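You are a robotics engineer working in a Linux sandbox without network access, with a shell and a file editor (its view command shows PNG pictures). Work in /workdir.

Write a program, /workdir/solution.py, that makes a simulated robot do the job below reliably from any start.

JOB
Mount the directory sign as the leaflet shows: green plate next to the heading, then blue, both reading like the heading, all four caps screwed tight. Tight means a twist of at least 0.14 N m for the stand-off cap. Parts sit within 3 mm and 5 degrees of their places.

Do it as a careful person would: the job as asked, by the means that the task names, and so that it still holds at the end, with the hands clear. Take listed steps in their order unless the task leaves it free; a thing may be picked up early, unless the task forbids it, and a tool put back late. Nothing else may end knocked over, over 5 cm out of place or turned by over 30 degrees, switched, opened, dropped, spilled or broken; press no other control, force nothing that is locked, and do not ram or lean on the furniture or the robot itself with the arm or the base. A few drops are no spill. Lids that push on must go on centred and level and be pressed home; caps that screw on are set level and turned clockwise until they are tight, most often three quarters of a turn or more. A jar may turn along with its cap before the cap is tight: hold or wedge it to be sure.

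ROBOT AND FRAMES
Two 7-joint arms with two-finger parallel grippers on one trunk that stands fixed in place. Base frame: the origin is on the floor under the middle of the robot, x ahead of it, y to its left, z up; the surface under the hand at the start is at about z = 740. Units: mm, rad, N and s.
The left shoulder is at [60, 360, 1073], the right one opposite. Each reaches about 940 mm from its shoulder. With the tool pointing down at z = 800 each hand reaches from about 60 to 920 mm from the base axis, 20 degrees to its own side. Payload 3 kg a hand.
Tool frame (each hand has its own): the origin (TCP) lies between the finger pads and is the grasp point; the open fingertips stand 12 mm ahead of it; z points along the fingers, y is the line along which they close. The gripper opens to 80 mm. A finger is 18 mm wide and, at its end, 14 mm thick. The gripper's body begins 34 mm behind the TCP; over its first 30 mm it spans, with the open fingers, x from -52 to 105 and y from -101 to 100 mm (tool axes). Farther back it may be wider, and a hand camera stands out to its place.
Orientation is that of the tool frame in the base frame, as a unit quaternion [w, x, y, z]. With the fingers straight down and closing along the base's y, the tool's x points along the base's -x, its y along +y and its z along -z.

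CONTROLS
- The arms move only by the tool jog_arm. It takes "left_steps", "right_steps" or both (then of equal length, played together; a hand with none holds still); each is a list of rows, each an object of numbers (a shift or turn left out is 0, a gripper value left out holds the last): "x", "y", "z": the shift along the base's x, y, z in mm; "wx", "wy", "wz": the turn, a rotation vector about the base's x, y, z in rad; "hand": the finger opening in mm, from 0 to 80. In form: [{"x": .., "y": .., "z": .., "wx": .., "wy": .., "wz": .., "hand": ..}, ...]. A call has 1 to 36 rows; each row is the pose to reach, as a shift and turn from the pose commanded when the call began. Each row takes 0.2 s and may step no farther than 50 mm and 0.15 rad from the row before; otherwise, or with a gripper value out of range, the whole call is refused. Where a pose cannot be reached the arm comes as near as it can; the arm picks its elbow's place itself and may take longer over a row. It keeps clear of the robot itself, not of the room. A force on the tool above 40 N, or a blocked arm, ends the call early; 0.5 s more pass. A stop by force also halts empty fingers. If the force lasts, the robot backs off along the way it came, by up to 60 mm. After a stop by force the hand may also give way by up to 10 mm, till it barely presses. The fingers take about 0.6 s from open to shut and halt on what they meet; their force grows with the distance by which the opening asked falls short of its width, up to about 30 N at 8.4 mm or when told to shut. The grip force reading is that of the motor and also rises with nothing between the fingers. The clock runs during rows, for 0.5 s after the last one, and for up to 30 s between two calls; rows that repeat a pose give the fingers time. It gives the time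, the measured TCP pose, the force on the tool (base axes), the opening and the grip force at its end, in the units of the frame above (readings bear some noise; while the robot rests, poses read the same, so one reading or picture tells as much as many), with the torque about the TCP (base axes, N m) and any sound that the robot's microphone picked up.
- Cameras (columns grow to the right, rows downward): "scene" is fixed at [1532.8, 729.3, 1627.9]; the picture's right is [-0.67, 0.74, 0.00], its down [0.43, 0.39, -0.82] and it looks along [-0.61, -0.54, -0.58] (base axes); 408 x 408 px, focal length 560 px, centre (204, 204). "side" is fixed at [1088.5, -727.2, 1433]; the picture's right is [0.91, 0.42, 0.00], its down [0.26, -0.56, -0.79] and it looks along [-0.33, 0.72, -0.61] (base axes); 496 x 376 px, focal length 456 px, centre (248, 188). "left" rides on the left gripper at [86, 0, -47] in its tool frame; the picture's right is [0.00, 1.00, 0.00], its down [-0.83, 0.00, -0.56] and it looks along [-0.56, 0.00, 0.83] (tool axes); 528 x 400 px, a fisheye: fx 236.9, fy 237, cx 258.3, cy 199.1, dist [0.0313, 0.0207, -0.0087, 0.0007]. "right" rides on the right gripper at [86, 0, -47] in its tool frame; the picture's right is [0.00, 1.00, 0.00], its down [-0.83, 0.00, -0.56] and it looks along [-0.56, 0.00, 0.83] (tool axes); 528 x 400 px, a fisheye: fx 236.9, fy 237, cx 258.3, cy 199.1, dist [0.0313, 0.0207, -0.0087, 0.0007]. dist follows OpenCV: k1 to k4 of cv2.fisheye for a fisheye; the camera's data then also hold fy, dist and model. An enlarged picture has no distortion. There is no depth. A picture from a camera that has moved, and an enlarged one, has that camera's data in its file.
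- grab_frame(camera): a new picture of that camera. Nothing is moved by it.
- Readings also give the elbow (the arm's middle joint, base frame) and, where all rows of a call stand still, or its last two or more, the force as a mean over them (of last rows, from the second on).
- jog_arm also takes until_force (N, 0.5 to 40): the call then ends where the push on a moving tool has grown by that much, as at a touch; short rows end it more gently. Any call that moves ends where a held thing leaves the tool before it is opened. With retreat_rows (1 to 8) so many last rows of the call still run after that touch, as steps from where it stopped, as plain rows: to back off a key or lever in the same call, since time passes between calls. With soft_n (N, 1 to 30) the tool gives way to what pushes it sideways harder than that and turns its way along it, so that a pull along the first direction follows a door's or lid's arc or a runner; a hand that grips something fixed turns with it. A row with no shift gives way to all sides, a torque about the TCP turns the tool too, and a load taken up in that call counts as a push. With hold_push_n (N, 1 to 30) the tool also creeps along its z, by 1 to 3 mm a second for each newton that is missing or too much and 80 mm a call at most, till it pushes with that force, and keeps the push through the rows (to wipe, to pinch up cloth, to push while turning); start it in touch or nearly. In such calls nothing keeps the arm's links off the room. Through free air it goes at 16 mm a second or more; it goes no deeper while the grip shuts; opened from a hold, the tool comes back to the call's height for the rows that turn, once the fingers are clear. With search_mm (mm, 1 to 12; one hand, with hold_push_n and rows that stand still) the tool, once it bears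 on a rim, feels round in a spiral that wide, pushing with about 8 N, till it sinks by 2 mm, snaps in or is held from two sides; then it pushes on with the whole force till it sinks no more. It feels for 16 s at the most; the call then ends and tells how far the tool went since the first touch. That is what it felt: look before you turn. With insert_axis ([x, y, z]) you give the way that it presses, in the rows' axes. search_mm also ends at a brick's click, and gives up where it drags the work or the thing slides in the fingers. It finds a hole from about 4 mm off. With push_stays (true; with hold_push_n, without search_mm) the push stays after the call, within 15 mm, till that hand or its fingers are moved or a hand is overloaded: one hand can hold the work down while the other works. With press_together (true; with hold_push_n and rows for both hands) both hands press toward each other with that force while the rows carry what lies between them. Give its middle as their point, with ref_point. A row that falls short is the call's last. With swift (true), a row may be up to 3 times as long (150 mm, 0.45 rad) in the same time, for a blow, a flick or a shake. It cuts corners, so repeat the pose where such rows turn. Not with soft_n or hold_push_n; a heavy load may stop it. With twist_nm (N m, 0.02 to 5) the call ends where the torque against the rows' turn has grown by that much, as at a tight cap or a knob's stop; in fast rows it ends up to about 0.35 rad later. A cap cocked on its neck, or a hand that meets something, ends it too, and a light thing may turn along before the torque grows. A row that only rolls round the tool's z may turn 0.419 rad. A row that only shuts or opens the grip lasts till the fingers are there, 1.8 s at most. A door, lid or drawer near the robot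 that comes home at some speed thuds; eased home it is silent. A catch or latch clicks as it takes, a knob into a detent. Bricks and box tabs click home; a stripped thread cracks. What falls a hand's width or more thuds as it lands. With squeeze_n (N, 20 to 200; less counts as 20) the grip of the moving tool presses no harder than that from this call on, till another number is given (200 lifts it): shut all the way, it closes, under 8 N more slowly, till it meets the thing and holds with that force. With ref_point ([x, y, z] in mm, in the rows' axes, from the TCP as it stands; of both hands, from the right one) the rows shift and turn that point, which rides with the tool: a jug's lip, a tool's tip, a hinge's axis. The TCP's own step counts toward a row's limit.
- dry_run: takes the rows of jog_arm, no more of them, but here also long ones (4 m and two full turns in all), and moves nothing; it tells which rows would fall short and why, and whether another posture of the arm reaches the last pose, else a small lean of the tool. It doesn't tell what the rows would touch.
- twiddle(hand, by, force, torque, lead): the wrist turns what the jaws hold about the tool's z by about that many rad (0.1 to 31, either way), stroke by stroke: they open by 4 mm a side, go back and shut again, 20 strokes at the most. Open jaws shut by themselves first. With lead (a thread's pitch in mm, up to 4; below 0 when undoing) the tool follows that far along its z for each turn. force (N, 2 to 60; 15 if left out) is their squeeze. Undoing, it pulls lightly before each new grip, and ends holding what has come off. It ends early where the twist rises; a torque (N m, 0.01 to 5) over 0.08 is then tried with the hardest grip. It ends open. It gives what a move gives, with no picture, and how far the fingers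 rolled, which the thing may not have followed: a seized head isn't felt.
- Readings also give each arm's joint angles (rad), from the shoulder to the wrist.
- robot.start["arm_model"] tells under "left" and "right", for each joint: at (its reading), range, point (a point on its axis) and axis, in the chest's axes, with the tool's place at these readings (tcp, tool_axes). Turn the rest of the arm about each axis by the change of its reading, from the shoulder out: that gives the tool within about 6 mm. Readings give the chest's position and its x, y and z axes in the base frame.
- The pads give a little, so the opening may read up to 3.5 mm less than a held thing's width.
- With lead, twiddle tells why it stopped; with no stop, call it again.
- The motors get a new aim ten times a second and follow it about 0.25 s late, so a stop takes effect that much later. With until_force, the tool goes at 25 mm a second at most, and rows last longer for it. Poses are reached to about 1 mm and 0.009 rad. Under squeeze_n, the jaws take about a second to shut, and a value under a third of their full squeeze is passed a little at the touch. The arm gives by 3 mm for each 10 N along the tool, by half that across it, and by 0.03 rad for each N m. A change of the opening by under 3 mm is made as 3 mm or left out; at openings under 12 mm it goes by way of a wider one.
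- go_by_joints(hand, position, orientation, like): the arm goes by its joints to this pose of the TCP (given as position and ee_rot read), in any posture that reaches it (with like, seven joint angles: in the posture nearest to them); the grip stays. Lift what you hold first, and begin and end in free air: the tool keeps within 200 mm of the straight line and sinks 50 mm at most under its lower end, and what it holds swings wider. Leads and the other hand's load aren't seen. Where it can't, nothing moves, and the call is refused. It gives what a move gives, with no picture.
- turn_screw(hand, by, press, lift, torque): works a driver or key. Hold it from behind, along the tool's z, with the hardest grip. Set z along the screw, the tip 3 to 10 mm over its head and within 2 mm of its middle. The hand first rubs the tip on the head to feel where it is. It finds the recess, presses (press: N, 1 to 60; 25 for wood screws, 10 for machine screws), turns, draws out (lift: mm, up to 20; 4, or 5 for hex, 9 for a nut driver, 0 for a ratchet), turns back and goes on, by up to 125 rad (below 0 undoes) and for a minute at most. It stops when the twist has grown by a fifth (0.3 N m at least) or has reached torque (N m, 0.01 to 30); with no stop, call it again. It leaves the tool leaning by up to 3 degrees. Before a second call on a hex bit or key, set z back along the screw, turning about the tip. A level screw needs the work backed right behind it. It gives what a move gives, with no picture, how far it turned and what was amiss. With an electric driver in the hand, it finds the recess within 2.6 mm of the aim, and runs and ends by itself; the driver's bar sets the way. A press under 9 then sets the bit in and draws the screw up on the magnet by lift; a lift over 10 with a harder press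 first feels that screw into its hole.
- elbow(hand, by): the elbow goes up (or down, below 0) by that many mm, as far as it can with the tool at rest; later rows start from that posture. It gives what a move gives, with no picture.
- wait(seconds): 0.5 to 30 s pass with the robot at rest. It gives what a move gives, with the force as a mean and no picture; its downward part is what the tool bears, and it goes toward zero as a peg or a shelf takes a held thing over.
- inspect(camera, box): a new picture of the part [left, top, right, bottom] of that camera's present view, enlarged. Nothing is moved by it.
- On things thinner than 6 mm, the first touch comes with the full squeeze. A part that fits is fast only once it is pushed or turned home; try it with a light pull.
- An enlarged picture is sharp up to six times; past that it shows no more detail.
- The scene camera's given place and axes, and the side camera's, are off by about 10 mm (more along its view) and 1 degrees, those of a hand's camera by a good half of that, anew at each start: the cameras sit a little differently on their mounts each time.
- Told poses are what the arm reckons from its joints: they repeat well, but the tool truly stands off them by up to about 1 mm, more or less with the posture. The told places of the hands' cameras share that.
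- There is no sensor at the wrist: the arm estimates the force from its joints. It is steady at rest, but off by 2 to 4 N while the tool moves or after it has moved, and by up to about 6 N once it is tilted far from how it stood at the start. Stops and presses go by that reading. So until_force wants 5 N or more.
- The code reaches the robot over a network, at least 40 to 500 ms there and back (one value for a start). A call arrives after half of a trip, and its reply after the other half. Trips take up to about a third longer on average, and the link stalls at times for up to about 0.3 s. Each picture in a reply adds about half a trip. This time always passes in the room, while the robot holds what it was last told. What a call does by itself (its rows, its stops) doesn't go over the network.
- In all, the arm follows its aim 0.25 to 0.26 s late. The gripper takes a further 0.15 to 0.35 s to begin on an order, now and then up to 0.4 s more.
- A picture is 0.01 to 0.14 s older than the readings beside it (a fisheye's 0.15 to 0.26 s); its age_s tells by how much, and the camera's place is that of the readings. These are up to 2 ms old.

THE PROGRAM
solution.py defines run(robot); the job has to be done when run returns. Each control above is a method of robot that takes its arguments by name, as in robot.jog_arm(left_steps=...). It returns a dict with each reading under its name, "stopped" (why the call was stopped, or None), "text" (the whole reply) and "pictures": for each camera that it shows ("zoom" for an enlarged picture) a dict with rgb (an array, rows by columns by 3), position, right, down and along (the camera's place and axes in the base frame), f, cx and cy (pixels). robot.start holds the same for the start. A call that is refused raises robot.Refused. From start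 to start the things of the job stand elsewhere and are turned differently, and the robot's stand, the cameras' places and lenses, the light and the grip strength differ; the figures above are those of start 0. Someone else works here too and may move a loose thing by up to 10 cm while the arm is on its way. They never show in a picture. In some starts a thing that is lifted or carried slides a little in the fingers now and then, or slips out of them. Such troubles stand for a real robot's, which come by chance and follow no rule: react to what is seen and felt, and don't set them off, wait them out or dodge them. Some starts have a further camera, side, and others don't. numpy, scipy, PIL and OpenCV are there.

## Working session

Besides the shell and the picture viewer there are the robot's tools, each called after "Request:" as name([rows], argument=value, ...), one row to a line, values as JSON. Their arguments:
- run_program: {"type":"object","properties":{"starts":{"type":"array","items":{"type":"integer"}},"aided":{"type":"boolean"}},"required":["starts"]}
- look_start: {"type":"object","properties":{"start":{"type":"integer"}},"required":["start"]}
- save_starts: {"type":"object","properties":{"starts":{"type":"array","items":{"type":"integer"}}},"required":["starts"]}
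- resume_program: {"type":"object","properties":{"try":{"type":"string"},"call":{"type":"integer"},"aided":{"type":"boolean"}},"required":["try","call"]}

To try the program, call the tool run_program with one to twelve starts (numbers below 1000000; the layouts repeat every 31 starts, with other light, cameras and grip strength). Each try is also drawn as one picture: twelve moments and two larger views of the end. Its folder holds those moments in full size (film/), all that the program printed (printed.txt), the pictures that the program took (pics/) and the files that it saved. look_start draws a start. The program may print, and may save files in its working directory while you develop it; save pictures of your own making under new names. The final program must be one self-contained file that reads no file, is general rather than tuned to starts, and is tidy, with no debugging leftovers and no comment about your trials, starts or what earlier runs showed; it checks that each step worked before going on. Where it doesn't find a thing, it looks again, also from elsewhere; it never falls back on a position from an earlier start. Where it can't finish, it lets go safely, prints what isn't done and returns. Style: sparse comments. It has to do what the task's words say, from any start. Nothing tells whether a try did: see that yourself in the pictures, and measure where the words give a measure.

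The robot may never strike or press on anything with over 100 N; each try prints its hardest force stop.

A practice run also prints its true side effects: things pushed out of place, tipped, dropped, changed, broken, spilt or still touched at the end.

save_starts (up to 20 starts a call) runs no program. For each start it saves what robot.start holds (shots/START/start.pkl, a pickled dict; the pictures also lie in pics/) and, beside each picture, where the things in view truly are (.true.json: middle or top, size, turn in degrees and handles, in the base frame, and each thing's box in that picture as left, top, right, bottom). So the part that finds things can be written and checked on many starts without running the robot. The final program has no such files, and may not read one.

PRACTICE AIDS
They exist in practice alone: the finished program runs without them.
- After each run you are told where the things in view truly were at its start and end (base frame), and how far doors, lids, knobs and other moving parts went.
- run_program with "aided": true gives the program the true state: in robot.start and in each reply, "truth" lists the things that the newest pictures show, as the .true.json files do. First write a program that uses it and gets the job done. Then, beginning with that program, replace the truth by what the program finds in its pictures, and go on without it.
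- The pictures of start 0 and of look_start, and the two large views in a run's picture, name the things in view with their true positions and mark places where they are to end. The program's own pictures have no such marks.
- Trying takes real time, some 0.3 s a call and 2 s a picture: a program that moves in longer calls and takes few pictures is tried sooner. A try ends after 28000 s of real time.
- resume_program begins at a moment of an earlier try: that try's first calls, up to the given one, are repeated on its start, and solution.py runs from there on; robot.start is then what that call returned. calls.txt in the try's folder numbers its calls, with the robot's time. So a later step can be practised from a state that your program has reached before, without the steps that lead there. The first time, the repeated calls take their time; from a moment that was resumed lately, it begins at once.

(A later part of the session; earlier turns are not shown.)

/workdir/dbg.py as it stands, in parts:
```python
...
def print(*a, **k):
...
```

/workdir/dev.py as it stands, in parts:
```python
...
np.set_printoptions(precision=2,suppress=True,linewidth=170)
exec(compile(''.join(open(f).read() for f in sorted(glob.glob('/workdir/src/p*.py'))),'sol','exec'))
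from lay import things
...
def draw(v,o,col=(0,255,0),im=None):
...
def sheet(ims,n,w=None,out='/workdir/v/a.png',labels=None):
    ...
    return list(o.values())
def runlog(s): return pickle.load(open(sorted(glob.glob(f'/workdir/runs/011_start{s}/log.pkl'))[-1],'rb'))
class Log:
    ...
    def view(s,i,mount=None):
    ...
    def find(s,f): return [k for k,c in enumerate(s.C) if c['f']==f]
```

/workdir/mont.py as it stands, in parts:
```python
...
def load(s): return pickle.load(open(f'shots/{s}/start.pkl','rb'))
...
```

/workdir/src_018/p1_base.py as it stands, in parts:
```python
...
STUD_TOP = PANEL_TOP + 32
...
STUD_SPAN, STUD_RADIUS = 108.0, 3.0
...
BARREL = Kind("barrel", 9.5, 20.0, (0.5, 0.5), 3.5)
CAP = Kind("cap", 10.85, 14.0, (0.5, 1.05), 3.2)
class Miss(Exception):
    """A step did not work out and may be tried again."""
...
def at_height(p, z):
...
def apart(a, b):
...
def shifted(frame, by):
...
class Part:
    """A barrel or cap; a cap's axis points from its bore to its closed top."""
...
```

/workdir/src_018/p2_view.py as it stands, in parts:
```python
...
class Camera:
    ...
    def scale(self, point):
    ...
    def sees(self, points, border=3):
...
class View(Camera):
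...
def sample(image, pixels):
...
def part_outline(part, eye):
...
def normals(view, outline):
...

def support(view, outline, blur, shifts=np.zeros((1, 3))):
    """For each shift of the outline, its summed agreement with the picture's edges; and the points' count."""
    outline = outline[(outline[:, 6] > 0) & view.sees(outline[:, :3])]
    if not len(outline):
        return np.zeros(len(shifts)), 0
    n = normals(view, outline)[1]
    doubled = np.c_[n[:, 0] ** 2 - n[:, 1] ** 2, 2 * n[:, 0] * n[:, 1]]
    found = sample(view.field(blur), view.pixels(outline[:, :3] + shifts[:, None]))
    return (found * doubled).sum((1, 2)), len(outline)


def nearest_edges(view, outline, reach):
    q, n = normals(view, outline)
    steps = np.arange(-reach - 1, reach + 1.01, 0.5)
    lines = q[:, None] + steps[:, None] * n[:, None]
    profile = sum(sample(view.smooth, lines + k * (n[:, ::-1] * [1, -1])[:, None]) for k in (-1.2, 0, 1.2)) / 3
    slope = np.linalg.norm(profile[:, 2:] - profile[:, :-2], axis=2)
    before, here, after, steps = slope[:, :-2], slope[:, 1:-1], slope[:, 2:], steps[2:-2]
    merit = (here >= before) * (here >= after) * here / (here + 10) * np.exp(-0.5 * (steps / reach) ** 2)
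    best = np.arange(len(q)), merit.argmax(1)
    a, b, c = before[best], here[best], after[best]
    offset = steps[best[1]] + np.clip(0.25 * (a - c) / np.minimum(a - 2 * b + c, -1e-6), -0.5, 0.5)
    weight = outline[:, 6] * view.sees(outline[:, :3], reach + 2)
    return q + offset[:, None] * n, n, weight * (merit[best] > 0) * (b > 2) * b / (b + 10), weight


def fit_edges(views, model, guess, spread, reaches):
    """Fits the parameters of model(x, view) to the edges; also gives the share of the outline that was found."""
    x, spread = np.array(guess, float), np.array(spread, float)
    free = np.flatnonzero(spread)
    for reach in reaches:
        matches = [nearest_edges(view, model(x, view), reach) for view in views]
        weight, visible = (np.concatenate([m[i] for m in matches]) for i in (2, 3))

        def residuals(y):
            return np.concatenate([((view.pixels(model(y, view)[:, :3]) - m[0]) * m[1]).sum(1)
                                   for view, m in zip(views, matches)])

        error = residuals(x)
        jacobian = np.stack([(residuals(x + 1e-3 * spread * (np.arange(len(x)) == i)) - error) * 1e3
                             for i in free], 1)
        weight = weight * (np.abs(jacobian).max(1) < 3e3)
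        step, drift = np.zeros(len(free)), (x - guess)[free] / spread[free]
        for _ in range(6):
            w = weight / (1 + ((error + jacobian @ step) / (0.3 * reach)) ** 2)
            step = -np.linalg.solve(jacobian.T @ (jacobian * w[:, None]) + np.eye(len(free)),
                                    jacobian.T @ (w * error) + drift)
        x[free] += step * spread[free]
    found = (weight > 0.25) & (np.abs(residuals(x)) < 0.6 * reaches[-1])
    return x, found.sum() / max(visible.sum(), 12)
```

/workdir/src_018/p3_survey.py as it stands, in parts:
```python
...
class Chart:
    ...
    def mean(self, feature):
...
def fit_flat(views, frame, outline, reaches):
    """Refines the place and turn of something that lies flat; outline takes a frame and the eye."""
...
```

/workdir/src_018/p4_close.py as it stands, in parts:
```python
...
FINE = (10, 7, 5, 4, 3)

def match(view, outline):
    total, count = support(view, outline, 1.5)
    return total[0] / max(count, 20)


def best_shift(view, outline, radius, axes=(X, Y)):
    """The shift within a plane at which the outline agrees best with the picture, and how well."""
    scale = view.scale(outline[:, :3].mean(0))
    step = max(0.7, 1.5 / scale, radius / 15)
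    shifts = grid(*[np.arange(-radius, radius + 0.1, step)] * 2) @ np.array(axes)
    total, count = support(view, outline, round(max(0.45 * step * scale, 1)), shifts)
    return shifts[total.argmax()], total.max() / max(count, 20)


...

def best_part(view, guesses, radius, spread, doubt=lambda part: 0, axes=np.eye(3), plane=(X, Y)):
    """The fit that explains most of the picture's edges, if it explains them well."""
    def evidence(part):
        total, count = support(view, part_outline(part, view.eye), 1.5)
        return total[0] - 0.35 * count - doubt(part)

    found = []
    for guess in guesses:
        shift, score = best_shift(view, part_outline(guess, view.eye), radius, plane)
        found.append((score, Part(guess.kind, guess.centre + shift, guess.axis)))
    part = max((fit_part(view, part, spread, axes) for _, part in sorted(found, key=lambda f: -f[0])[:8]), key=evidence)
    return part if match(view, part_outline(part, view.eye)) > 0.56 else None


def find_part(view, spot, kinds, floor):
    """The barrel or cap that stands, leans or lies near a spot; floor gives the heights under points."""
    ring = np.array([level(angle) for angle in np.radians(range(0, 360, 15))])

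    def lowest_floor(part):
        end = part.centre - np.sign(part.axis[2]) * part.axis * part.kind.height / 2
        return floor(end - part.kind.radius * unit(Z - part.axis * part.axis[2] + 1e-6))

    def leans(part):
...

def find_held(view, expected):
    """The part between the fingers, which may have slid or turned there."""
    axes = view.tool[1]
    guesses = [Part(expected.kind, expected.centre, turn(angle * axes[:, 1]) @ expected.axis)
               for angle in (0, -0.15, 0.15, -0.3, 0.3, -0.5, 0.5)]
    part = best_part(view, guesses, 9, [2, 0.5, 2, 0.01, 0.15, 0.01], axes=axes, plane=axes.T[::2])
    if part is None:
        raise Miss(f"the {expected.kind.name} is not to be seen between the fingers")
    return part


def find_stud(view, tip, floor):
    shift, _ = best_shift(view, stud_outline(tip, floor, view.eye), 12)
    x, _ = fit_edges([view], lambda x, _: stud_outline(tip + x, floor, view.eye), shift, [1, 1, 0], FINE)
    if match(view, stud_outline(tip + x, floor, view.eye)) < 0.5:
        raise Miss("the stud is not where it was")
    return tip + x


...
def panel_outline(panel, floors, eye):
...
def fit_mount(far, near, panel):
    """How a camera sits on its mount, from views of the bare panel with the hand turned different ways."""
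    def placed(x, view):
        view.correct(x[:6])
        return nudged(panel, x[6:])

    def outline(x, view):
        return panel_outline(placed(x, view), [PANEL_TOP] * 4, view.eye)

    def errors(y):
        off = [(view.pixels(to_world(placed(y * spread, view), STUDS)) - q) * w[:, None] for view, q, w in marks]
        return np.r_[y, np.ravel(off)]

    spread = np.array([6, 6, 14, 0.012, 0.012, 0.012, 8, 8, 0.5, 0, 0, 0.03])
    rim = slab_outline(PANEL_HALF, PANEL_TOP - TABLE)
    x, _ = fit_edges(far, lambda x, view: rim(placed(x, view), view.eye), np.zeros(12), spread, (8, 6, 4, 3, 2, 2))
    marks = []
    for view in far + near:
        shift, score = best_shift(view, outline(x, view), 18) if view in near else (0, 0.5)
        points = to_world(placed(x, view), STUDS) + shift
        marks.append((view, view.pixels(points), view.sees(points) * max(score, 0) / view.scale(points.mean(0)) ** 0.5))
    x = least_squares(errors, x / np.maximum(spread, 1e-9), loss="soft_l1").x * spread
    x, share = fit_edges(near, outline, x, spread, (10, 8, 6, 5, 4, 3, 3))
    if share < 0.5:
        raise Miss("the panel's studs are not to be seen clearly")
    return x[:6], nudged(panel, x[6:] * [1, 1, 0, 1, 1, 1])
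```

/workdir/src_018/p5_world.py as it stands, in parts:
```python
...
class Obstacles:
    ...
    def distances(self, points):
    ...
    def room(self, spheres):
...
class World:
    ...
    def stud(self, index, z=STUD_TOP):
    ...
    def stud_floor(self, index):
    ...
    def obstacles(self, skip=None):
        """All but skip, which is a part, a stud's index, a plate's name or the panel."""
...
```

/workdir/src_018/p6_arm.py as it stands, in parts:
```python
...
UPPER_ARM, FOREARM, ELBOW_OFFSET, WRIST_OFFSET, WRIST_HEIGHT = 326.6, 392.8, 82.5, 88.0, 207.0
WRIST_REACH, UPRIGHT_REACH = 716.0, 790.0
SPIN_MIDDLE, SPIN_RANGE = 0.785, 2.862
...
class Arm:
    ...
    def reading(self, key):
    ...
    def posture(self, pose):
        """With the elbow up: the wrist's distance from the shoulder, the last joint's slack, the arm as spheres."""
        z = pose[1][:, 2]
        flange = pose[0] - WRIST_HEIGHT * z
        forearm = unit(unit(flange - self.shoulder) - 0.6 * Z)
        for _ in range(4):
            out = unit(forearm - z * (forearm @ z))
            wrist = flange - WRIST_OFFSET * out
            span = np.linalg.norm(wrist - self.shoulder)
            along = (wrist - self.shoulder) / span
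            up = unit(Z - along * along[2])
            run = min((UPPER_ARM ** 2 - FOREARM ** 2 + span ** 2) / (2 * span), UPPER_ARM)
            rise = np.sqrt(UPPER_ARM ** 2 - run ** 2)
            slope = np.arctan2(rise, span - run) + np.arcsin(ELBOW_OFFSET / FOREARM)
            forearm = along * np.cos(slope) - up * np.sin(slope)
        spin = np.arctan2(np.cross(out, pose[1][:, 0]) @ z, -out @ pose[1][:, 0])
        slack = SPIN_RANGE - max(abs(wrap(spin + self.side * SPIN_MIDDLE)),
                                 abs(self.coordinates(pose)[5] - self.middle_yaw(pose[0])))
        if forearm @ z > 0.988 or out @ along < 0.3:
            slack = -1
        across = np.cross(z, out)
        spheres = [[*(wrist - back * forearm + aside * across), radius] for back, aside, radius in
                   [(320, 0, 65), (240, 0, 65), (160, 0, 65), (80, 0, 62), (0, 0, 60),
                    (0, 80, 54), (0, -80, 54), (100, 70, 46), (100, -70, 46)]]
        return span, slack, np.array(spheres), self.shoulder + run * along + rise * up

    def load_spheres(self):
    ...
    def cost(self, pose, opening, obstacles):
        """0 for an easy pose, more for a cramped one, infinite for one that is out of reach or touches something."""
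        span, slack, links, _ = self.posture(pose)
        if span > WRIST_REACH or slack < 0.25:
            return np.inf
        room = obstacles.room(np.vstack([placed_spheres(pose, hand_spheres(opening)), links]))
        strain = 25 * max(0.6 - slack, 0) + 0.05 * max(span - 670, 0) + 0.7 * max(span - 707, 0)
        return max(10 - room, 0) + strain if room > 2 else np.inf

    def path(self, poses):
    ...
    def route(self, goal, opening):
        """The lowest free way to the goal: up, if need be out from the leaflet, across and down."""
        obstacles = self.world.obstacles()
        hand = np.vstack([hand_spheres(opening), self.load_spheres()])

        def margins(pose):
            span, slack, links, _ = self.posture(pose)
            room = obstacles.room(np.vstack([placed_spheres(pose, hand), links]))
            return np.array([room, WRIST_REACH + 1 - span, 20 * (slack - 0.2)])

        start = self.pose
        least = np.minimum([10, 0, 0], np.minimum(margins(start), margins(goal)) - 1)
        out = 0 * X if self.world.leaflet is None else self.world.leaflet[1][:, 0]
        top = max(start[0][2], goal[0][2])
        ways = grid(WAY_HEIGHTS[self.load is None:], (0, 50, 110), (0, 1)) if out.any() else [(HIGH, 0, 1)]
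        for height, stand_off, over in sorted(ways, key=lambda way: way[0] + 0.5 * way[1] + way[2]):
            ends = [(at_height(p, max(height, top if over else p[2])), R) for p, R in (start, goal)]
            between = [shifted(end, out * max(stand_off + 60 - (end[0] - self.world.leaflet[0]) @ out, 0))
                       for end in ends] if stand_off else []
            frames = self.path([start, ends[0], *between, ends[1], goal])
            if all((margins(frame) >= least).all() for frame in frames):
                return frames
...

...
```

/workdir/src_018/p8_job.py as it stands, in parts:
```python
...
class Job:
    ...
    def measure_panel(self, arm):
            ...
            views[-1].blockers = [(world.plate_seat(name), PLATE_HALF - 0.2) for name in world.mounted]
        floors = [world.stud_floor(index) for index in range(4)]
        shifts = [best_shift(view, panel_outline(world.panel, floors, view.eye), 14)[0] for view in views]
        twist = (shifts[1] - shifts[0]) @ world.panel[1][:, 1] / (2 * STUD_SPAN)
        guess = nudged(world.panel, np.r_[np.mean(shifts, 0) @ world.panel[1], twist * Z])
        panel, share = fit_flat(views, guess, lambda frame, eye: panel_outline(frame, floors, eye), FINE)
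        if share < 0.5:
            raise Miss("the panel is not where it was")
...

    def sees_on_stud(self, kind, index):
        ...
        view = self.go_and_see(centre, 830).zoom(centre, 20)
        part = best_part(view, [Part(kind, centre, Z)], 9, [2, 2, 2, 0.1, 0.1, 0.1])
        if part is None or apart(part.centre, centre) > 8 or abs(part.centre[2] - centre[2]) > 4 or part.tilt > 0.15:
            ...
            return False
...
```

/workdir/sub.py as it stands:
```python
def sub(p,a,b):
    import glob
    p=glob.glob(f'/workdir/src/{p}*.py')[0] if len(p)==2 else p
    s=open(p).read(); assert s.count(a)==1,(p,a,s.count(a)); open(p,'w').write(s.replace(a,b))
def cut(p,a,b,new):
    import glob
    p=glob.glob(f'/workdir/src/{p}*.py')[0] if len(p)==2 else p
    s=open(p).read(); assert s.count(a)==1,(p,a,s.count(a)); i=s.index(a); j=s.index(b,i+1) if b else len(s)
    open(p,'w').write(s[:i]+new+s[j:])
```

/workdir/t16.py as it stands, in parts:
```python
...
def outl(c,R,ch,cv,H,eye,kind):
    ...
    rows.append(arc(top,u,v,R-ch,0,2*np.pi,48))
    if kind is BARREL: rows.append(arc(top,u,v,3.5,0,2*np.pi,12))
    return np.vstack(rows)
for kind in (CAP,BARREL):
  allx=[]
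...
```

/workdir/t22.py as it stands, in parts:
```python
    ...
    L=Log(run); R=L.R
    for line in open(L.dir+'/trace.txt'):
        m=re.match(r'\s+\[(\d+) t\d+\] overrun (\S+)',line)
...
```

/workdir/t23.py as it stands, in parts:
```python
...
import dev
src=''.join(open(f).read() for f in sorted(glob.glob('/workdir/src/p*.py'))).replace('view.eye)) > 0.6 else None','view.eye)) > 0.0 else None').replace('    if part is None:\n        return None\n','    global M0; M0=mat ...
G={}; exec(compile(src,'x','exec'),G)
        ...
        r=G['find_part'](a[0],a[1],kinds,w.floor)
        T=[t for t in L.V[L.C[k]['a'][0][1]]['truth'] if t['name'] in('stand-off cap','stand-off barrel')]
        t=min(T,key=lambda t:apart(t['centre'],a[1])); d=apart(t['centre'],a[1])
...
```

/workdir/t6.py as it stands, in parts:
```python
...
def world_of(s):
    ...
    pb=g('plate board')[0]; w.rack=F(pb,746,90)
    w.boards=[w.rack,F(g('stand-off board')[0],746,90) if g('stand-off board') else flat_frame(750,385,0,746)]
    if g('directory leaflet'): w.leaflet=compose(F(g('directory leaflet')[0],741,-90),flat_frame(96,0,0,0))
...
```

View /workdir/v/a.png

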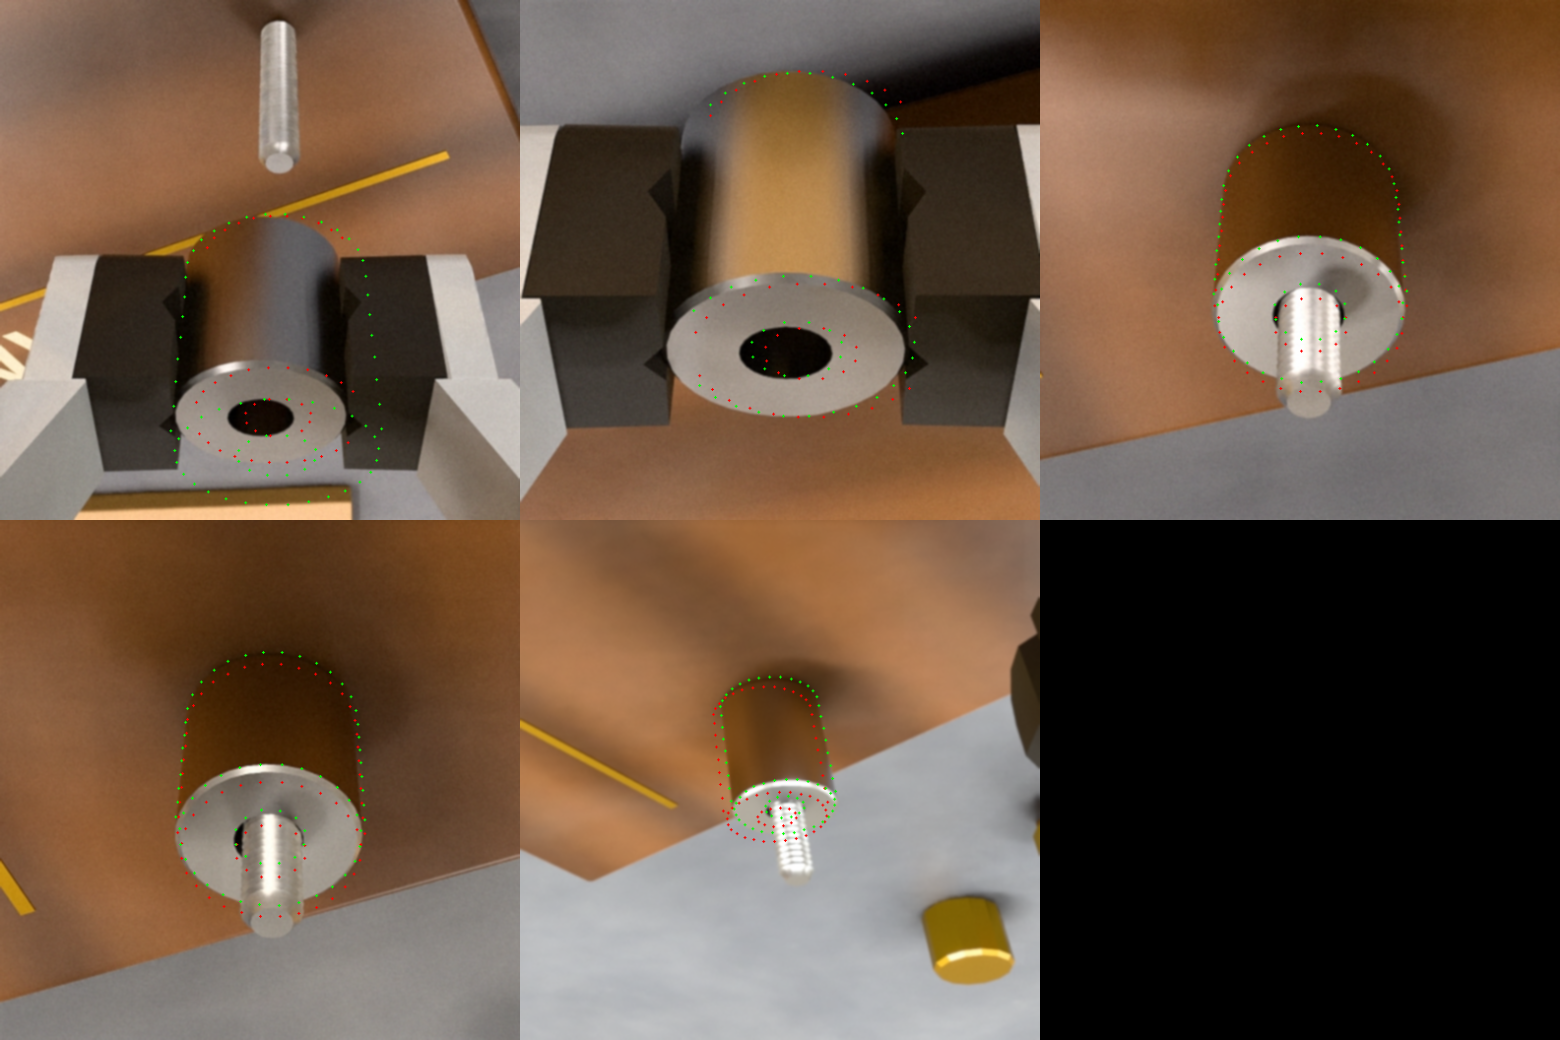

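```bash
cd /workdir && cat > t29.py <<'E'
from dev import *
import re,sys,os
cases=[]
for d in sorted(glob.glob('runs/01[5-9]*')+glob.glob('runs/02*')):
    run=os.path.basename(d)
    if not os.path.exists(d+'/log.pkl'): continue
    L=Log(run)
    for line in open(d+'/trace.txt'):
        m=re.match(r'\s+\[(\d+) t\d+\] sees_on_stud (\w+) (\d) (\w+)',line)
        if m:
            n=int(m[1]); i=max(k for k,v in enumerate(L.V) if v['call']<=n); v=L.view(i); kind=m[2]
            z=766.8 if kind=='barrel' else 790.3
            ray=v.axes@np.r_[(v.size/2-v.middle)/v.focal,1]; c=v.eye+ray*(z-v.eye[2])/ray[2]
            T=[t for t in L.V[i]['truth'] if t['name']=='stand-off '+kind and apart(t['centre'],c)<12 and abs(t['centre'][2]-z)<6]
            cases.append(dict(f='stud',run=run,i=i,V=L.V[i],kind=kind,c=c,said=m[4],true=T[0] if T else None))
    for k in L.find('find_held'):
        a=L.C[k]['a']; i=a[0][1]; e=a[1]
        T=[t for t in L.V[i]['truth'] if t['name']=='stand-off '+e[1] and np.linalg.norm(t['centre']-e[2])<20]
        cases.append(dict(f='held',run=run,i=i,V=L.V[i],e=e,said=L.C[k].get('r'),true=T[0] if T else None))
    for k in L.find('find_part'):
        a=L.C[k]['a']; i=a[0][1]
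        T=[t for t in L.V[i]['truth'] if t['name'] in('stand-off cap','stand-off barrel') and apart(t['centre'],a[1])<20]
        cases.append(dict(f='part',run=run,i=i,V=L.V[i],spot=a[1],kinds=[x[1] for x in a[2]],said=L.C[k].get('r'),true=T[0] if T else None))
pickle.dump(cases,open('cases.pkl','wb'))
from collections import Counter
print(Counter((c['f'],c['true'] is not None,c['said'] not in(None,'False')) for c in cases))
E
python3 t29.py; ls -la cases.pkl
```

```text
Counter({('part', True, True): 371, ('part', False, False): 145, ('held', True, True): 133, ('stud', True, True): 127, ('stud', False, False): 36, ('held', True, False): 8, ('stud', True, False): 8, ('part', False, True): 4, ('part', True, False): 2})
-rw-r--r-- 1 agent agent 700167975 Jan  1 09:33 cases.pkl
```

```bash
cd /workdir && cat > t30.py <<'E'
from dev import *
import dev,sys
from t6 import world_of
cases=pickle.load(open('cases.pkl','rb'))
src=''.join(open(f).read() for f in sorted(glob.glob('/workdir/src/p*.py')))
src=re.sub(r'return part if match\(view, part_outline\(part, view.eye\)\) > [\w.]+ else None','KEEP.append(part); return part',src)
G=dict(KEEP=[]); exec(compile(src,'x','exec'),G); out=[]; W={}
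for n,c in enumerate(cases):
    l=c['V']; v=G['View'](l['pic'],l['tool'],l['opening'],l['mount'])
    if c['f']=='stud':
        K=G[c['kind'].upper()]; G['best_part'](v,[G['Part'](K,c['c'],Z)],9,[2,2,2,.1,.1,.1])
    elif c['f']=='held':
        e=c['e']; G['find_held'](v,G['Part'](G[e[1].upper()],e[2],e[3]))
    else:
        s=int(c['run'].split('start')[1])
        if s not in W: W[s]=world_of(s%31)[0]; W[s].plates={}
        G['find_part'](v,c['spot'],[G[k.upper()] for k in c['kinds']],W[s].floor)
    p=G['KEEP'][-1]; out.append((p.kind.name,p.centre,p.axis))
pickle.dump(out,open('fits.pkl','wb'))
E
sed -i 's/for angle in (0, -0.15, 0.15, -0.3, 0.3, -0.5, 0.5)\]/for angle in (0, -0.15, 0.15, -0.3, 0.3, -0.5, 0.5) for aside in (0, -1.2, 1.2)]/; s/guesses = \[Part(expected.kind, expected.centre, turn(angle/guesses = [Part(expected.kind, expected.centre + aside * axes[:, 1], turn(angle/; s/\[2, 0.5, 2, 0.01, 0.15, 0.01\]/[2, 1, 2, 0.01, 0.15, 0.01]/' src/p4_close.py; time python3 t30.py
cat > t31.py <<'E'
from dev import *
cases=pickle.load(open('cases.pkl','rb')); fits=pickle.load(open('fits.pkl','rb'))
def field(image,blur,const):
    soft=cv2.GaussianBlur(image,(0,0),blur); gx,gy=(cv2.Sobel(soft,-1,*o)*(blur+.5)/8 for o in((1,0),(0,1)))
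    xx,yy,xy=(gx*gx).sum(2),(gy*gy).sum(2),(gx*gy).sum(2); return np.dstack([xx-yy,2*xy])/(xx+yy+const)[...,None]
def sc(v,o,blur,const,tol=0):
    o=o[(o[:,6]>0)&v.sees(o[:,:3])]; q,n=normals(v,o); d=np.c_[n[:,0]**2-n[:,1]**2,2*n[:,0]*n[:,1]]; F=field(v.smooth,blur,const)
    return np.max([(sample(F,q+t*n)*d).sum(1) for t in ([0] if not tol else np.linspace(-tol,tol,5))],0).sum()/max(len(o),20)
R=[]
for c,f in zip(cases,fits):
    l=c['V']; v=View(l['pic'],l['tool'],l['opening'],l['mount']); p=Part(BARREL if f[0]=='barrel' else CAP,f[1],f[2]); o=part_outline(p,v.eye); s=v.scale(p.centre)
    if c['f']=='stud' and c['kind']=='barrel': v.blockers=[((at_height(p.centre,783),np.eye(3)),np.array([3,3,6]))]
    R.append([sc(v,o,1.5,30),sc(v,o,max(1.5,.25*s),30),sc(v,o,max(1.5,.25*s),12),sc(v,o,1.5,30,.25*s),sc(v,o,1.5,12),s])
R=np.array(R); pickle.dump(R,open('scores.pkl','wb'))
for f in('stud','held','part'):
    for t in(True,False):
        m=np.array([c['f']==f and (c['true'] is not None)==t for c in cases])
        if m.any():
            print(f,t,m.sum())
            for j in range(5): a=np.sort(R[m,j]); print('   ',j,a[:8] if t else a[::-1][:8],'median %.2f'%np.median(a))
E
python3 t31.py
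```

```text
stud True 135
    0 [0.64 0.66 0.66 0.66 0.66 0.67 0.67 0.68] median 0.84
    1 [0.66 0.66 0.67 0.67 0.67 0.68 0.69 0.7 ] median 0.85
    2 [0.72 0.72 0.72 0.72 0.73 0.73 0.73 0.74] median 0.89
    3 [0.72 0.74 0.76 0.76 0.77 0.77 0.78 0.78] median 0.87
    4 [0.7  0.7  0.71 0.72 0.72 0.73 0.73 0.73] median 0.88
stud False 36
    0 [0.35 0.29 0.27 0.27 0.26 0.26 0.23 0.22] median 0.18
    1 [0.39 0.32 0.29 0.28 0.27 0.26 0.24 0.24] median 0.19
    2 [0.42 0.36 0.31 0.29 0.28 0.27 0.25 0.24] median 0.20
    3 [0.43 0.39 0.33 0.33 0.31 0.3  0.3  0.29] median 0.24
    4 [0.39 0.32 0.3  0.29 0.28 0.26 0.26 0.23] median 0.19
held True 141
    0 [0.39 0.5  0.55 0.66 0.67 0.67 0.69 0.69] median 0.82
    1 [0.44 0.55 0.62 0.62 0.63 0.65 0.65 0.66] median 0.81
    2 [0.46 0.56 0.65 0.66 0.66 0.67 0.68 0.69] median 0.83
    3 [0.48 0.63 0.7  0.72 0.73 0.74 0.75 0.75] median 0.86
    4 [0.41 0.52 0.59 0.67 0.7  0.71 0.72 0.72] median 0.85
part True 373
    0 [0.17 0.18 0.21 0.24 0.27 0.36 0.39 0.41] median 0.82
    1 [0.2  0.23 0.34 0.34 0.36 0.37 0.41 0.41] median 0.82
    2 [0.22 0.25 0.38 0.4  0.4  0.45 0.45 0.46] median 0.86
    3 [0.27 0.36 0.42 0.43 0.5  0.51 0.51 0.54] median 0.87
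    4 [0.19 0.2  0.25 0.29 0.32 0.37 0.43 0.46] median 0.87
part False 149
    0 [0.93 0.92 0.92 0.9  0.58 0.5  0.48 0.48] median 0.30
    1 [0.93 0.92 0.92 0.9  0.58 0.5  0.49 0.48] median 0.30
    2 [0.96 0.95 0.95 0.92 0.59 0.53 0.5  0.49] median 0.32
    3 [0.95 0.95 0.94 0.94 0.62 0.55 0.52 0.52] median 0.36
    4 [0.95 0.95 0.95 0.92 0.59 0.53 0.49 0.48] median 0.32
real	3m53.842s
user	3m37.051s
sys	0m4.399s
```

```bash
cd /workdir && cat > t32.py <<'E'
from dev import *
cases=pickle.load(open('cases.pkl','rb')); fits=pickle.load(open('fits.pkl','rb')); R=pickle.load(open('scores.pkl','rb')); ims=[];lab=[]
for c,f,r in zip(cases,fits,R):
    if c['true'] is not None and r[0]<0.6:
        l=c['V']; v=View(l['pic'],l['tool'],l['opening'],l['mount']); p=Part(BARREL if f[0]=='barrel' else CAP,f[1],f[2])
        print(len(ims),c['f'],c['run'],c['i'],r,f[0],f[1].round(),c['true']['name'][10:],c['true']['centre'],c['true']['tilt'],c['said'] is not None)
        ims.append(draw(v,part_outline(p,v.eye))); lab.append(len(lab))
sheet(ims,6,w=260,labels=lab)
E
python3 t32.py
```

```text
0 part 015_start0 44 [0.43 0.5  0.56 0.62 0.48 8.15] barrel [616. 199. 756.] barrel [616.0, 199.0, 756.0] 180 True
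1 held 015_start1 87 [ 0.5   0.55  0.56  0.63  0.52 12.73] cap [ 485. -167.  787.] cap [485.0, -170.0, 787.0] 9 False
2 part 015_start1 95 [0.57 0.57 0.59 0.66 0.59 6.12] cap [ 505. -183.  751.] cap [505.0, -183.0, 751.0] 87 True
3 part 015_start1 111 [0.57 0.57 0.59 0.65 0.59 6.11] cap [ 505. -182.  751.] cap [505.0, -183.0, 751.0] 87 True
4 held 018_start24 121 [ 0.39  0.44  0.46  0.48  0.41 10.59] cap [810. 210. 787.] cap [800.0, 208.0, 790.0] 1 False
5 part 018_start25 18 [0.59 0.59 0.65 0.66 0.65 5.27] cap [660. 190. 751.] barrel [659.0, 191.0, 749.0] 90 True
6 part 018_start25 19 [0.6  0.62 0.67 0.72 0.65 8.41] barrel [656. 190. 750.] barrel [659.0, 191.0, 749.0] 90 True
7 part 018_start25 56 [0.56 0.61 0.67 0.7  0.62 8.59] barrel [661. 241. 758.] barrel [660.0, 244.0, 756.0] 180 True
8 part 018_start25 107 [0.44 0.45 0.54 0.5  0.53 6.28] cap [788. 113. 750.] barrel [789.0, 112.0, 767.0] 0 True
9 part 018_start25 135 [0.36 0.36 0.38 0.51 0.37 6.28] cap [614. -34. 764.] barrel [612.0, -35.0, 767.0] 0 True
10 held 018_start28 40 [ 0.55  0.62  0.66  0.7   0.59 11.79] barrel [526. 399. 796.] barrel [528.0, 399.0, 797.0] 158 True
11 part 018_start28 26 [0.41 0.41 0.46 0.55 0.46 5.38] cap [478. 383. 751.] barrel [480.0, 379.0, 749.0] 90 True
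12 part 018_start28 39 [0.18 0.23 0.25 0.36 0.2  8.69] barrel [479. 378. 750.] barrel [480.0, 379.0, 749.0] 90 True
13 part 018_start28 79 [0.52 0.51 0.56 0.63 0.58 6.66] barrel [787.  86. 767.] barrel [788.0, 86.0, 767.0] 180 False
14 part 018_start28 89 [0.39 0.41 0.45 0.54 0.43 6.91] cap [585.   5. 767.] barrel [588.0, 3.0, 767.0] 0 False
15 part 018_start28 115 [0.59 0.59 0.63 0.75 0.63 6.22] barrel [786.  86. 767.] barrel [788.0, 86.0, 767.0] 180 True
16 part 018_start9 25 [0.56 0.56 0.64 0.72 0.64 5.51] barrel [652. 343. 756.] barrel [653.0, 345.0, 756.0] 0 True
17 part 018_start9 98 [0.24 0.34 0.4  0.42 0.29 9.45] cap [602.  -7. 765.] cap [606.0, -2.0, 764.0] 0 True
18 part 018_start9 99 [0.17 0.2  0.22 0.27 0.19 8.77] cap [615.  10. 747.] cap [606.0, -2.0, 764.0] 0 True
19 part 018_start9 105 [0.27 0.34 0.4  0.43 0.32 9.17] cap [605.  -5. 764.] cap [606.0, -2.0, 764.0] 0 True
20 part 018_start9 106 [ 0.21  0.37  0.45  0.51  0.25 10.32] cap [605.  -3. 764.] cap [606.0, -2.0, 764.0] 0 True
```

View /workdir/v/a.png

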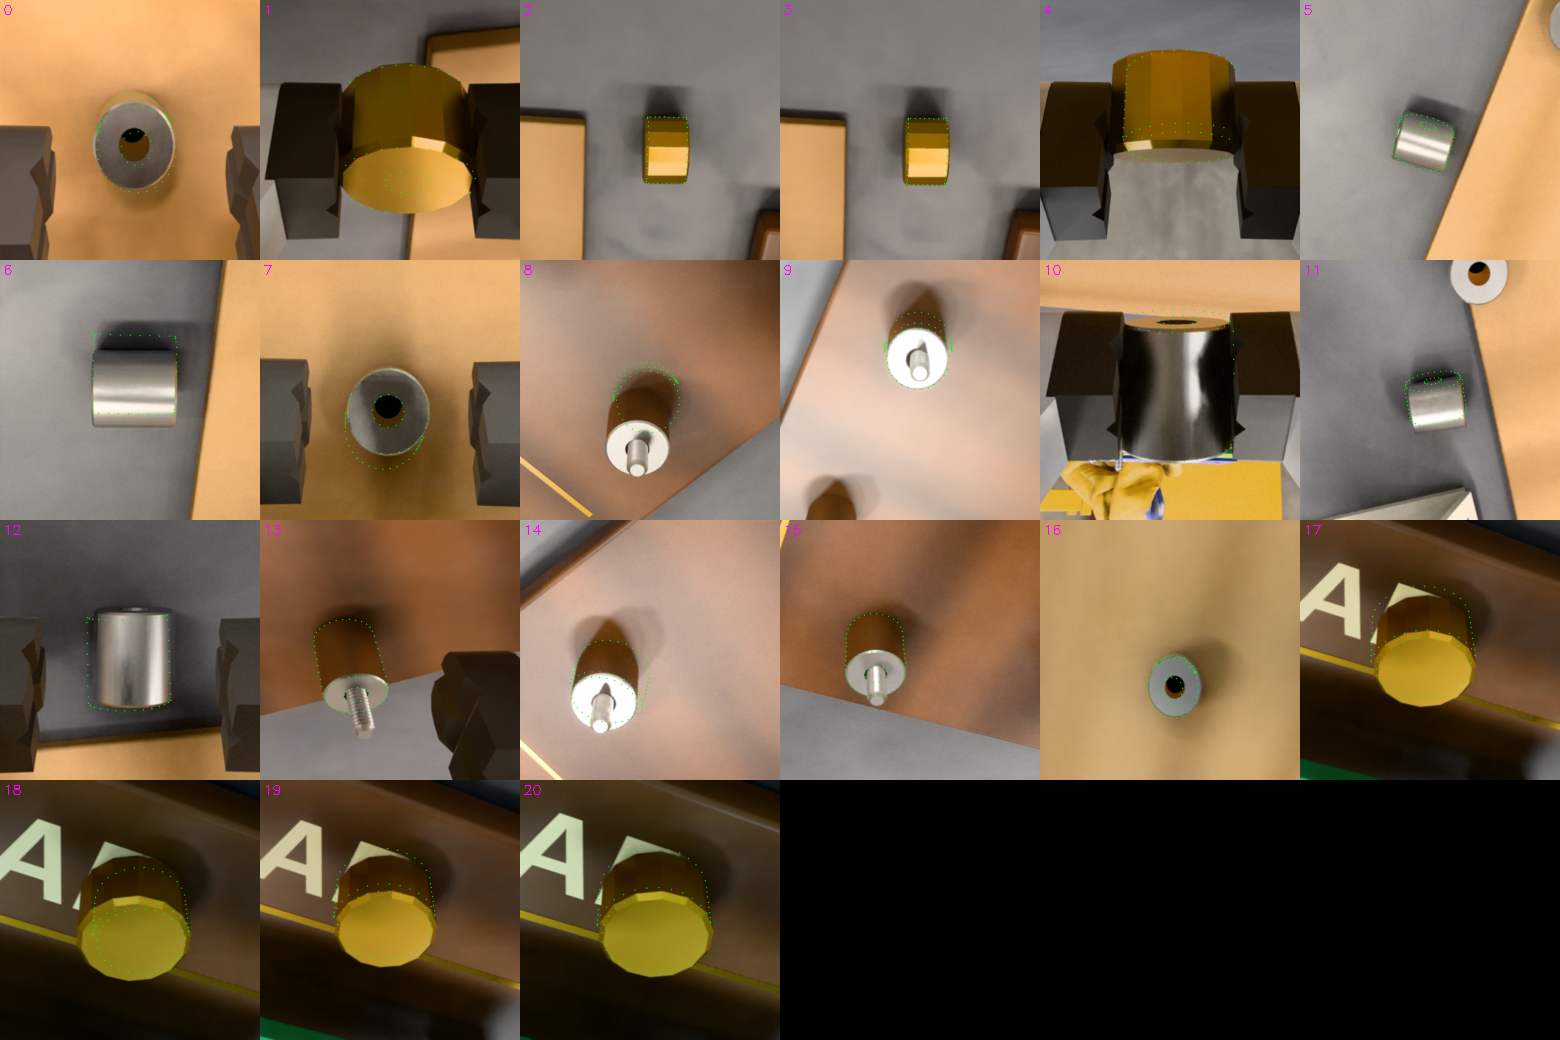

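```bash
cd /workdir && cat > e1.py <<'E'
from sub import *
cut('p2','def support(view','def nearest_edges','''def visible(view, outline):
    return outline[(outline[:, 6] > 0) & view.sees(outline[:, :3])]


def agreement(field, pixels, n):
    return (sample(field, pixels) * np.c_[n[:, 0] ** 2 - n[:, 1] ** 2, 2 * n[:, 0] * n[:, 1]]).sum(-1)


def support(view, outline, blur, shifts=np.zeros((1, 3))):
    """For each shift of the outline, its summed agreement with the picture's edges; and the points' count."""
    outline = visible(view, outline)
    pixels = view.pixels(outline[:, :3] + shifts[:, None])
    return agreement(view.field(blur), pixels, normals(view, outline)[1]).sum(1), len(outline)


''')
sub('p2','weight, visible = (np.concatenate','weight, in_sight = (np.concatenate')
sub('p2','max(visible.sum(), 12)','max(in_sight.sum(), 12)')
cut('p4','def match(','def best_shift','''def match(view, outline):
    """How well the picture's edges follow an outline, give or take a quarter of a millimetre."""
    offsets = np.linspace(-0.25, 0.25, 5) * view.scale(outline[:, :3].mean(0))
    q, n = normals(view, visible(view, outline))
    return agreement(view.field(1.5), q + offsets[:, None, None] * n, n).max(0).sum() / max(len(q), 20)


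''')
sub('p4','view.eye)) > 0.56 else None','view.eye)) > 0.6 else None')
sub('p4','view.eye)) < 0.5:','view.eye)) < 0.55:')
sub('p8','''        part = best_part(view, [Part(kind, centre, Z)], 9''','''        if kind is BARREL:
            view.blockers = [((world.stud(index, STUD_TOP - 6), np.eye(3)), np.array([STUD_RADIUS, STUD_RADIUS, 6]))]
        part = best_part(view, [Part(kind, centre, Z)], 9''')
cut('p8','''        floors = [world.stud_floor(index) for index in range(4)]
        shifts''','''        if share < 0.5:
            raise Miss("the panel is not where''','''        floors = [world.stud_floor(index) for index in range(4)]
        shifts = [best_shift(view, panel_outline(world.panel, floors, view.eye), 12)[0] for view in views]
        fits = [fit_flat(views, shifted(world.panel, shift), lambda frame, eye: panel_outline(frame, floors, eye), FINE)
                for shift in (0, *shifts, np.mean(shifts, 0))]
        panel, share = max(fits, key=lambda fit: fit[1])
''')
E
python3 e1.py; grep -n "def sample" -A8 src/p2_view.py | head -12
cat > t33.py <<'E'
from t25 import *
import os
for d in sorted(glob.glob('runs/01[5-9]*')+glob.glob('runs/02*')):
    run=os.path.basename(d); L=Log(run); s=int(run.split('start')[1]); w,A=world_of(s%31)
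    for a in A:
        rows=[]
        for n,(c,k,r) in enumerate(L.R,1):
            if 'left_position' in r:
                a.link.state=r; sp,sl,_,el=a.posture(a.pose); rows.append([n,sp,np.linalg.norm(el-a.reading('elbow')),*a.reading('joint angles')])
        rows=np.array(rows); bad=np.flatnonzero(np.abs(rows[:,3])>1.7)
        print(run,a.name[0],'minspan %.0f'%rows[:,1].min(),'q1',rows[:,3].min().round(1),rows[:,3].max().round(1),'q3',rows[:,5].min().round(1),rows[:,5].max().round(1),'elbow off max %.0f'%rows[:,2].max(),'flipped',len(bad),'/',len(rows), 'first',rows[bad[0],[0,1,4]] if len(bad) else '')
E
python3 t33.py
```

```text
77:def sample(image, pixels):
78-    listed = np.clip(pixels, -2, 4000).reshape(-1, 2).astype(np.float32)
79-    rows = np.resize(listed, (len(listed) // 1024 + 1, 1024, 2))
80-    values = cv2.remap(image, rows, None, cv2.INTER_LINEAR, borderMode=cv2.BORDER_REPLICATE)
81-    values = values.reshape(rows.size // 2, -1)
82-    return values[:len(listed)].reshape(*pixels.shape[:-1], values.shape[1])
83-
84-
85-# An outline is an array of rows [point, tangent, weight]; hidden edges have the weight 0.
015_start0 l minspan 325 q1 -0.3 0.8 q3 -0.5 0.6 elbow off max 106 flipped 0 / 486 first 
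015_start0 r minspan 359 q1 -0.8 0.8 q3 -0.5 1.0 elbow off max 177 flipped 0 / 486 first 
015_start1 l minspan 360 q1 -0.3 1.1 q3 -0.6 0.7 elbow off max 133 flipped 0 / 560 first 
015_start1 r minspan 228 q1 -0.6 1.3 q3 -0.7 0.9 elbow off max 152 flipped 0 / 560 first 
015_start3 l minspan 207 q1 -0.5 1.2 q3 -0.8 0.6 elbow off max 188 flipped 0 / 197 first 
015_start3 r minspan 331 q1 -0.3 0.7 q3 -0.4 0.6 elbow off max 101 flipped 0 / 197 first 
015_start8 l minspan 337 q1 -0.4 1.2 q3 -0.7 0.7 elbow off max 172 flipped 0 / 511 first 
015_start8 r minspan 309 q1 -0.6 1.4 q3 -0.7 0.8 elbow off max 126 flipped 0 / 511 first 
016_start0 l minspan 359 q1 -0.2 0.8 q3 -0.5 0.7 elbow off max 122 flipped 0 / 451 first 
016_start0 r minspan 358 q1 -0.7 0.9 q3 -0.7 0.9 elbow off max 171 flipped 0 / 451 first 
016_start2 l minspan 360 q1 -0.2 0.8 q3 -0.6 0.2 elbow off max 111 flipped 0 / 176 first 
016_start2 r minspan 359 q1 -0.5 0.6 q3 -0.2 0.7 elbow off max 100 flipped 0 / 176 first 
016_start3 l minspan 360 q1 -0.3 1.2 q3 -0.8 0.8 elbow off max 186 flipped 0 / 395 first 
016_start3 r minspan 341 q1 -0.4 0.6 q3 -0.2 0.6 elbow off max 102 flipped 0 / 395 first 
016_start4 l minspan 227 q1 -0.3 0.7 q3 -0.6 0.6 elbow off max 116 flipped 0 / 490 first 
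016_start4 r minspan 360 q1 -0.5 0.6 q3 -0.3 0.6 elbow off max 96 flipped 0 / 490 first 
017_start2 l minspan 359 q1 -0.2 0.8 q3 -0.6 0.2 elbow off max 140 flipped 0 / 512 first 
017_start2 r minspan 360 q1 -0.7 0.7 q3 -0.5 1.0 elbow off max 172 flipped 0 / 512 first 
018_start24 l minspan 359 q1 -0.4 0.8 q3 -0.5 0.5 elbow off max 116 flipped 0 / 628 first 
018_start24 r minspan 247 q1 -0.4 0.6 q3 -0.6 0.8 elbow off max 121 flipped 0 / 628 first 
018_start25 l minspan 184 q1 -0.7 2.9 q3 -2.7 0.8 elbow off max 385 flipped 25 / 720 first [331.   424.04  -0.66]
018_start25 r minspan 359 q1 -0.4 0.5 q3 -0.2 0.7 elbow off max 112 flipped 0 / 720 first 
018_start28 l minspan 173 q1 -2.9 1.1 q3 -0.6 2.8 elbow off max 434 flipped 104 / 596 first [281.   559.49  -0.41]
018_start28 r minspan 225 q1 -0.1 0.6 q3 -0.4 0.7 elbow off max 111 flipped 0 / 596 first 
018_start9 l minspan 359 q1 -0.2 0.9 q3 -0.7 0.7 elbow off max 162 flipped 0 / 481 first 
018_start9 r minspan 359 q1 -0.5 0.9 q3 -0.7 0.8 elbow off max 129 flipped 0 / 481 first 
```

```bash
cd /workdir && cat > e2.py <<'E'
from sub import *
sub('p6','WRIST_REACH, UPRIGHT_REACH = 716.0, 790.0','WRIST_NEAR, WRIST_REACH, UPRIGHT_REACH = 260.0, 716.0, 790.0')
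sub('p6','''        across = np.cross(z, out)
''','''        across, elbow = np.cross(z, out), self.shoulder + run * along + rise * up
''')
sub('p6','''        return span, slack, np.array(spheres), self.shoulder + run * along + rise * up
''','''        spheres += [[*(elbow + share * (end - elbow) + aside * across), radius] for end, share, aside, radius in
                    [(wrist, 0, 45, 62), (wrist, 0, -45, 62), (wrist, 0.2, 0, 54), (wrist, 0.4, 0, 50),
                     (self.shoulder, 0.2, 0, 56), (self.shoulder, 0.4, 0, 56)]]
        return span, slack, np.array(spheres), elbow
''')
sub('p6','if span > WRIST_REACH or slack < 0.25:','if not WRIST_NEAR < span < WRIST_REACH or slack < 0.25:')
sub('p6','''            return np.array([room, WRIST_REACH + 1 - span, 20 * (slack - 0.2)])''','''            return np.array([room, WRIST_REACH + 1 - span, span + 10 - WRIST_NEAR, 20 * (slack - 0.2)])''')
sub('p6','''        least = np.minimum([10, 0, 0], np.minimum(margins(start), margins(goal)) - 1)
''','''        least = np.minimum([10, 0, 0, 0], np.minimum(margins(start), np.maximum(margins(goal), -3)) - 1)
''')
E
python3 e2.py; cat t6.py; cat > t34.py <<'E'
from t25 import *
# room of the new link spheres to the leaflet in all logged states
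import os
for run in sys.argv[1:]:
    L=Log(run); s=int(run.split('start')[1]); w,A=world_of(s%31); w.leaflet_margin=0; ob=w.obstacles(); out=[]
    for n,(c,k,r) in enumerate(L.R,1):
        if 'left_position' not in r or c!='jog_arm': continue
        h='left' if 'left_steps' in k else 'right'; a=A[h=='right']; a.link.state=r; sp,sl,S,el=a.posture(a.pose); room=ob.distances(S[:,:3])[-1]-S[:,3]
        if room.min()<12: out.append(f"{n}{h[0]}:{room.min():.0f}@{room.argmin()}{'B' if 'blocked' in (r['stopped'] or '') else ''}")
    print(run,' '.join(out)[:900])
E
python3 t34.py 018_start24 018_start25 018_start28 018_start9 016_start0 017_start2 016_start4
```

```text
from dev import *
import sys,time,copy
class FakeLink:
    def __init__(s,d): s.state=d
def world_of(s):
    T=truth_of(s); w=World(); w.leaflet_margin=6; g=lambda n:[t for t in T if t['name']==n]
    F=lambda t,z,o=0:flat_frame(*t['centre'][:2],np.radians(t['yaw']+o),z)
    w.panel=F(g('directory panel')[0],PANEL_TOP)
    pb=g('plate board')[0]; w.rack=F(pb,746,90)
    w.boards=[w.rack,F(g('stand-off board')[0],746,90) if g('stand-off board') else flat_frame(750,385,0,746)]
    if g('directory leaflet'): w.leaflet=compose(F(g('directory leaflet')[0],741,-90),flat_frame(96,0,0,0))
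    else: w.leaflet=find_leaflet(startviews(s),w.panel)
    w.plates={n:F(g(n+' door plate')[0],760.5) for n in PLATE_ROW}
    for k in (BARREL,CAP):
        for t in g('stand-off '+k.name):
            c=np.array(t['centre']); ax=Z.copy()
            if t['tilt']>60: ax=level(np.radians(t['yaw']+LY))
            elif t['tilt']>5:
                l=to_local(w.boards[1],c)[:2]; i=np.argmax(np.abs(l)-BOARD_HALF); d=w.boards[1][1][:,i]*np.sign(l[i])
                ax=np.cos(np.radians(t['tilt']))*Z+np.sin(np.radians(t['tilt']))*d
            w.parts.append(Part(k,c,ax))
    d=pickle.load(open(f'shots/{s}/start.pkl','rb')); L=FakeLink(d)
    return w,[Arm(L,w,n) for n in('left','right')]
LY=90
def dragged(panel, index, shift):
    c,e=flat(panel[0]),flat(panel[1][:,0]); n=round(np.linalg.norm(shift)/10)
    for _ in range(n): c,e=trail(c,e,flat(STUDS[index]),flat(shift)/n)
    return [flat_frame(c.real,c.imag,np.angle(e),PANEL_TOP)]
import os; SEED=int(os.environ.get("SEED",0)); PARTS=os.environ.get("PARTS")
if __name__=='__main__':
  for s in map(int,sys.argv[1:]):
    t0=time.time(); w,A=world_of(s); o=[s]
    rng=lambda:' '.join('/'.join(str(len(turning_range(a,i))) for a in A) for i in range(4))
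    order = sorted(range(4), key=lambda index: min(apart(w.stud(index), arm.shoulder) for arm in A)); places=[*order,*PLATE_ROW,*order[::-1]]; p00=w.panel; parts=list(w.parts)
    rs=np.random.RandomState(s+100*SEED)
    for n in range(10):
        pl=places[n]
        for k in range(7):
            if within_reach(A,pl): break
            try: g,i,sh=plan_drag(A,places[n:])
            except Miss as m: o.append('NODRAG'); break
            w.panel=nudged(dragged(w.panel,i,sh)[-1],rs.randn(6)*[1,1,0,0,0,.00015*np.linalg.norm(sh)]); o.append(f"<{g.arm.name[0]}{i} {sh[0]:.0f},{sh[1]:.0f} {np.degrees(step_between(p00,w.panel)[5]):.0f}d{'p' if g.pose[1][2,2]>-.99 else ''}>")
        else: o.append('FAIL')
        if pl in PLATE_ROW: g=plate_grasp(A,pl); o.append(g and f'{g.arm.name[0]}{g.cost:.0f}'); w.plates.pop(pl); w.mounted.append(pl)
        else:
            o.append(f'{pl}:'+'/'.join(str(len(turning_range(a,pl))) for a in A)); k=BARREL if n<4 else CAP; w.filled[k].add(pl)
            w.parts.remove([p for p in w.parts if p.kind is k][-1]) if any(p.kind is k for p in w.parts) else 0
    if not PARTS: print(*o,round(time.time()-t0),flush=True); continue
    w,A=world_of(s)
    o.append('|')
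    for p in w.parts:
        r=''.join(f'{a.name[0]}{g[0].cost:.0f}' for a in A for g in [part_grasps(a,p,[0]) if p.tilt<.6 else []] if g)
        if not r:
            gs=[(g.cost+60*landing(p.seen_from(g.pose))[0],g) for a in A for g in part_grasps(a,p,PITCHES)[:30]]
            if gs:
                g=min(gs,key=lambda x:x[0])[1]; sd=set_down_pose(g.arm,p.seen_from(g.pose),A,p.centre)
                r=f'[{g.arm.name[0]}{g.cost:.0f} p{np.degrees(np.arccos(-g.pose[1][2,2])):.0f} t{np.degrees(landing(p.seen_from(g.pose))[0]):.0f} sp{g.arm.posture(g.pose)[0]:.0f}{"" if sd else " NOSPOT"}]'
            else: r=f'NONE{p.centre}'
        o.append(r)
    print(*o,round(time.time()-t0),flush=True)
018_start24 570r:9@6 571r:9@6 637l:-2@11 663r:11@11 664r:-8@11 665r:6@11B 666r:6@11 688r:9@11 689r:8@11B 690r:-10@11 691r:-9@11 713r:10@11 714r:6@11B 715r:-9@11 716r:-9@11 738r:9@11 739r:6@11B 740r:4@11B 741r:4@11 763r:9@11 764r:-10@11 765r:-13@11 766r:-12@11 788r:10@11 789r:-11@11 790r:4@11B 791r:4@11 814r:10@11 815r:-12@11 816r:-15@11 817r:-14@11B 819r:10@9B 820r:10@9
018_start25 763l:2@9 764l:2@9 835l:6@9 836l:6@9
018_start28 
018_start9 
016_start0 
017_start2 
016_start4 
```

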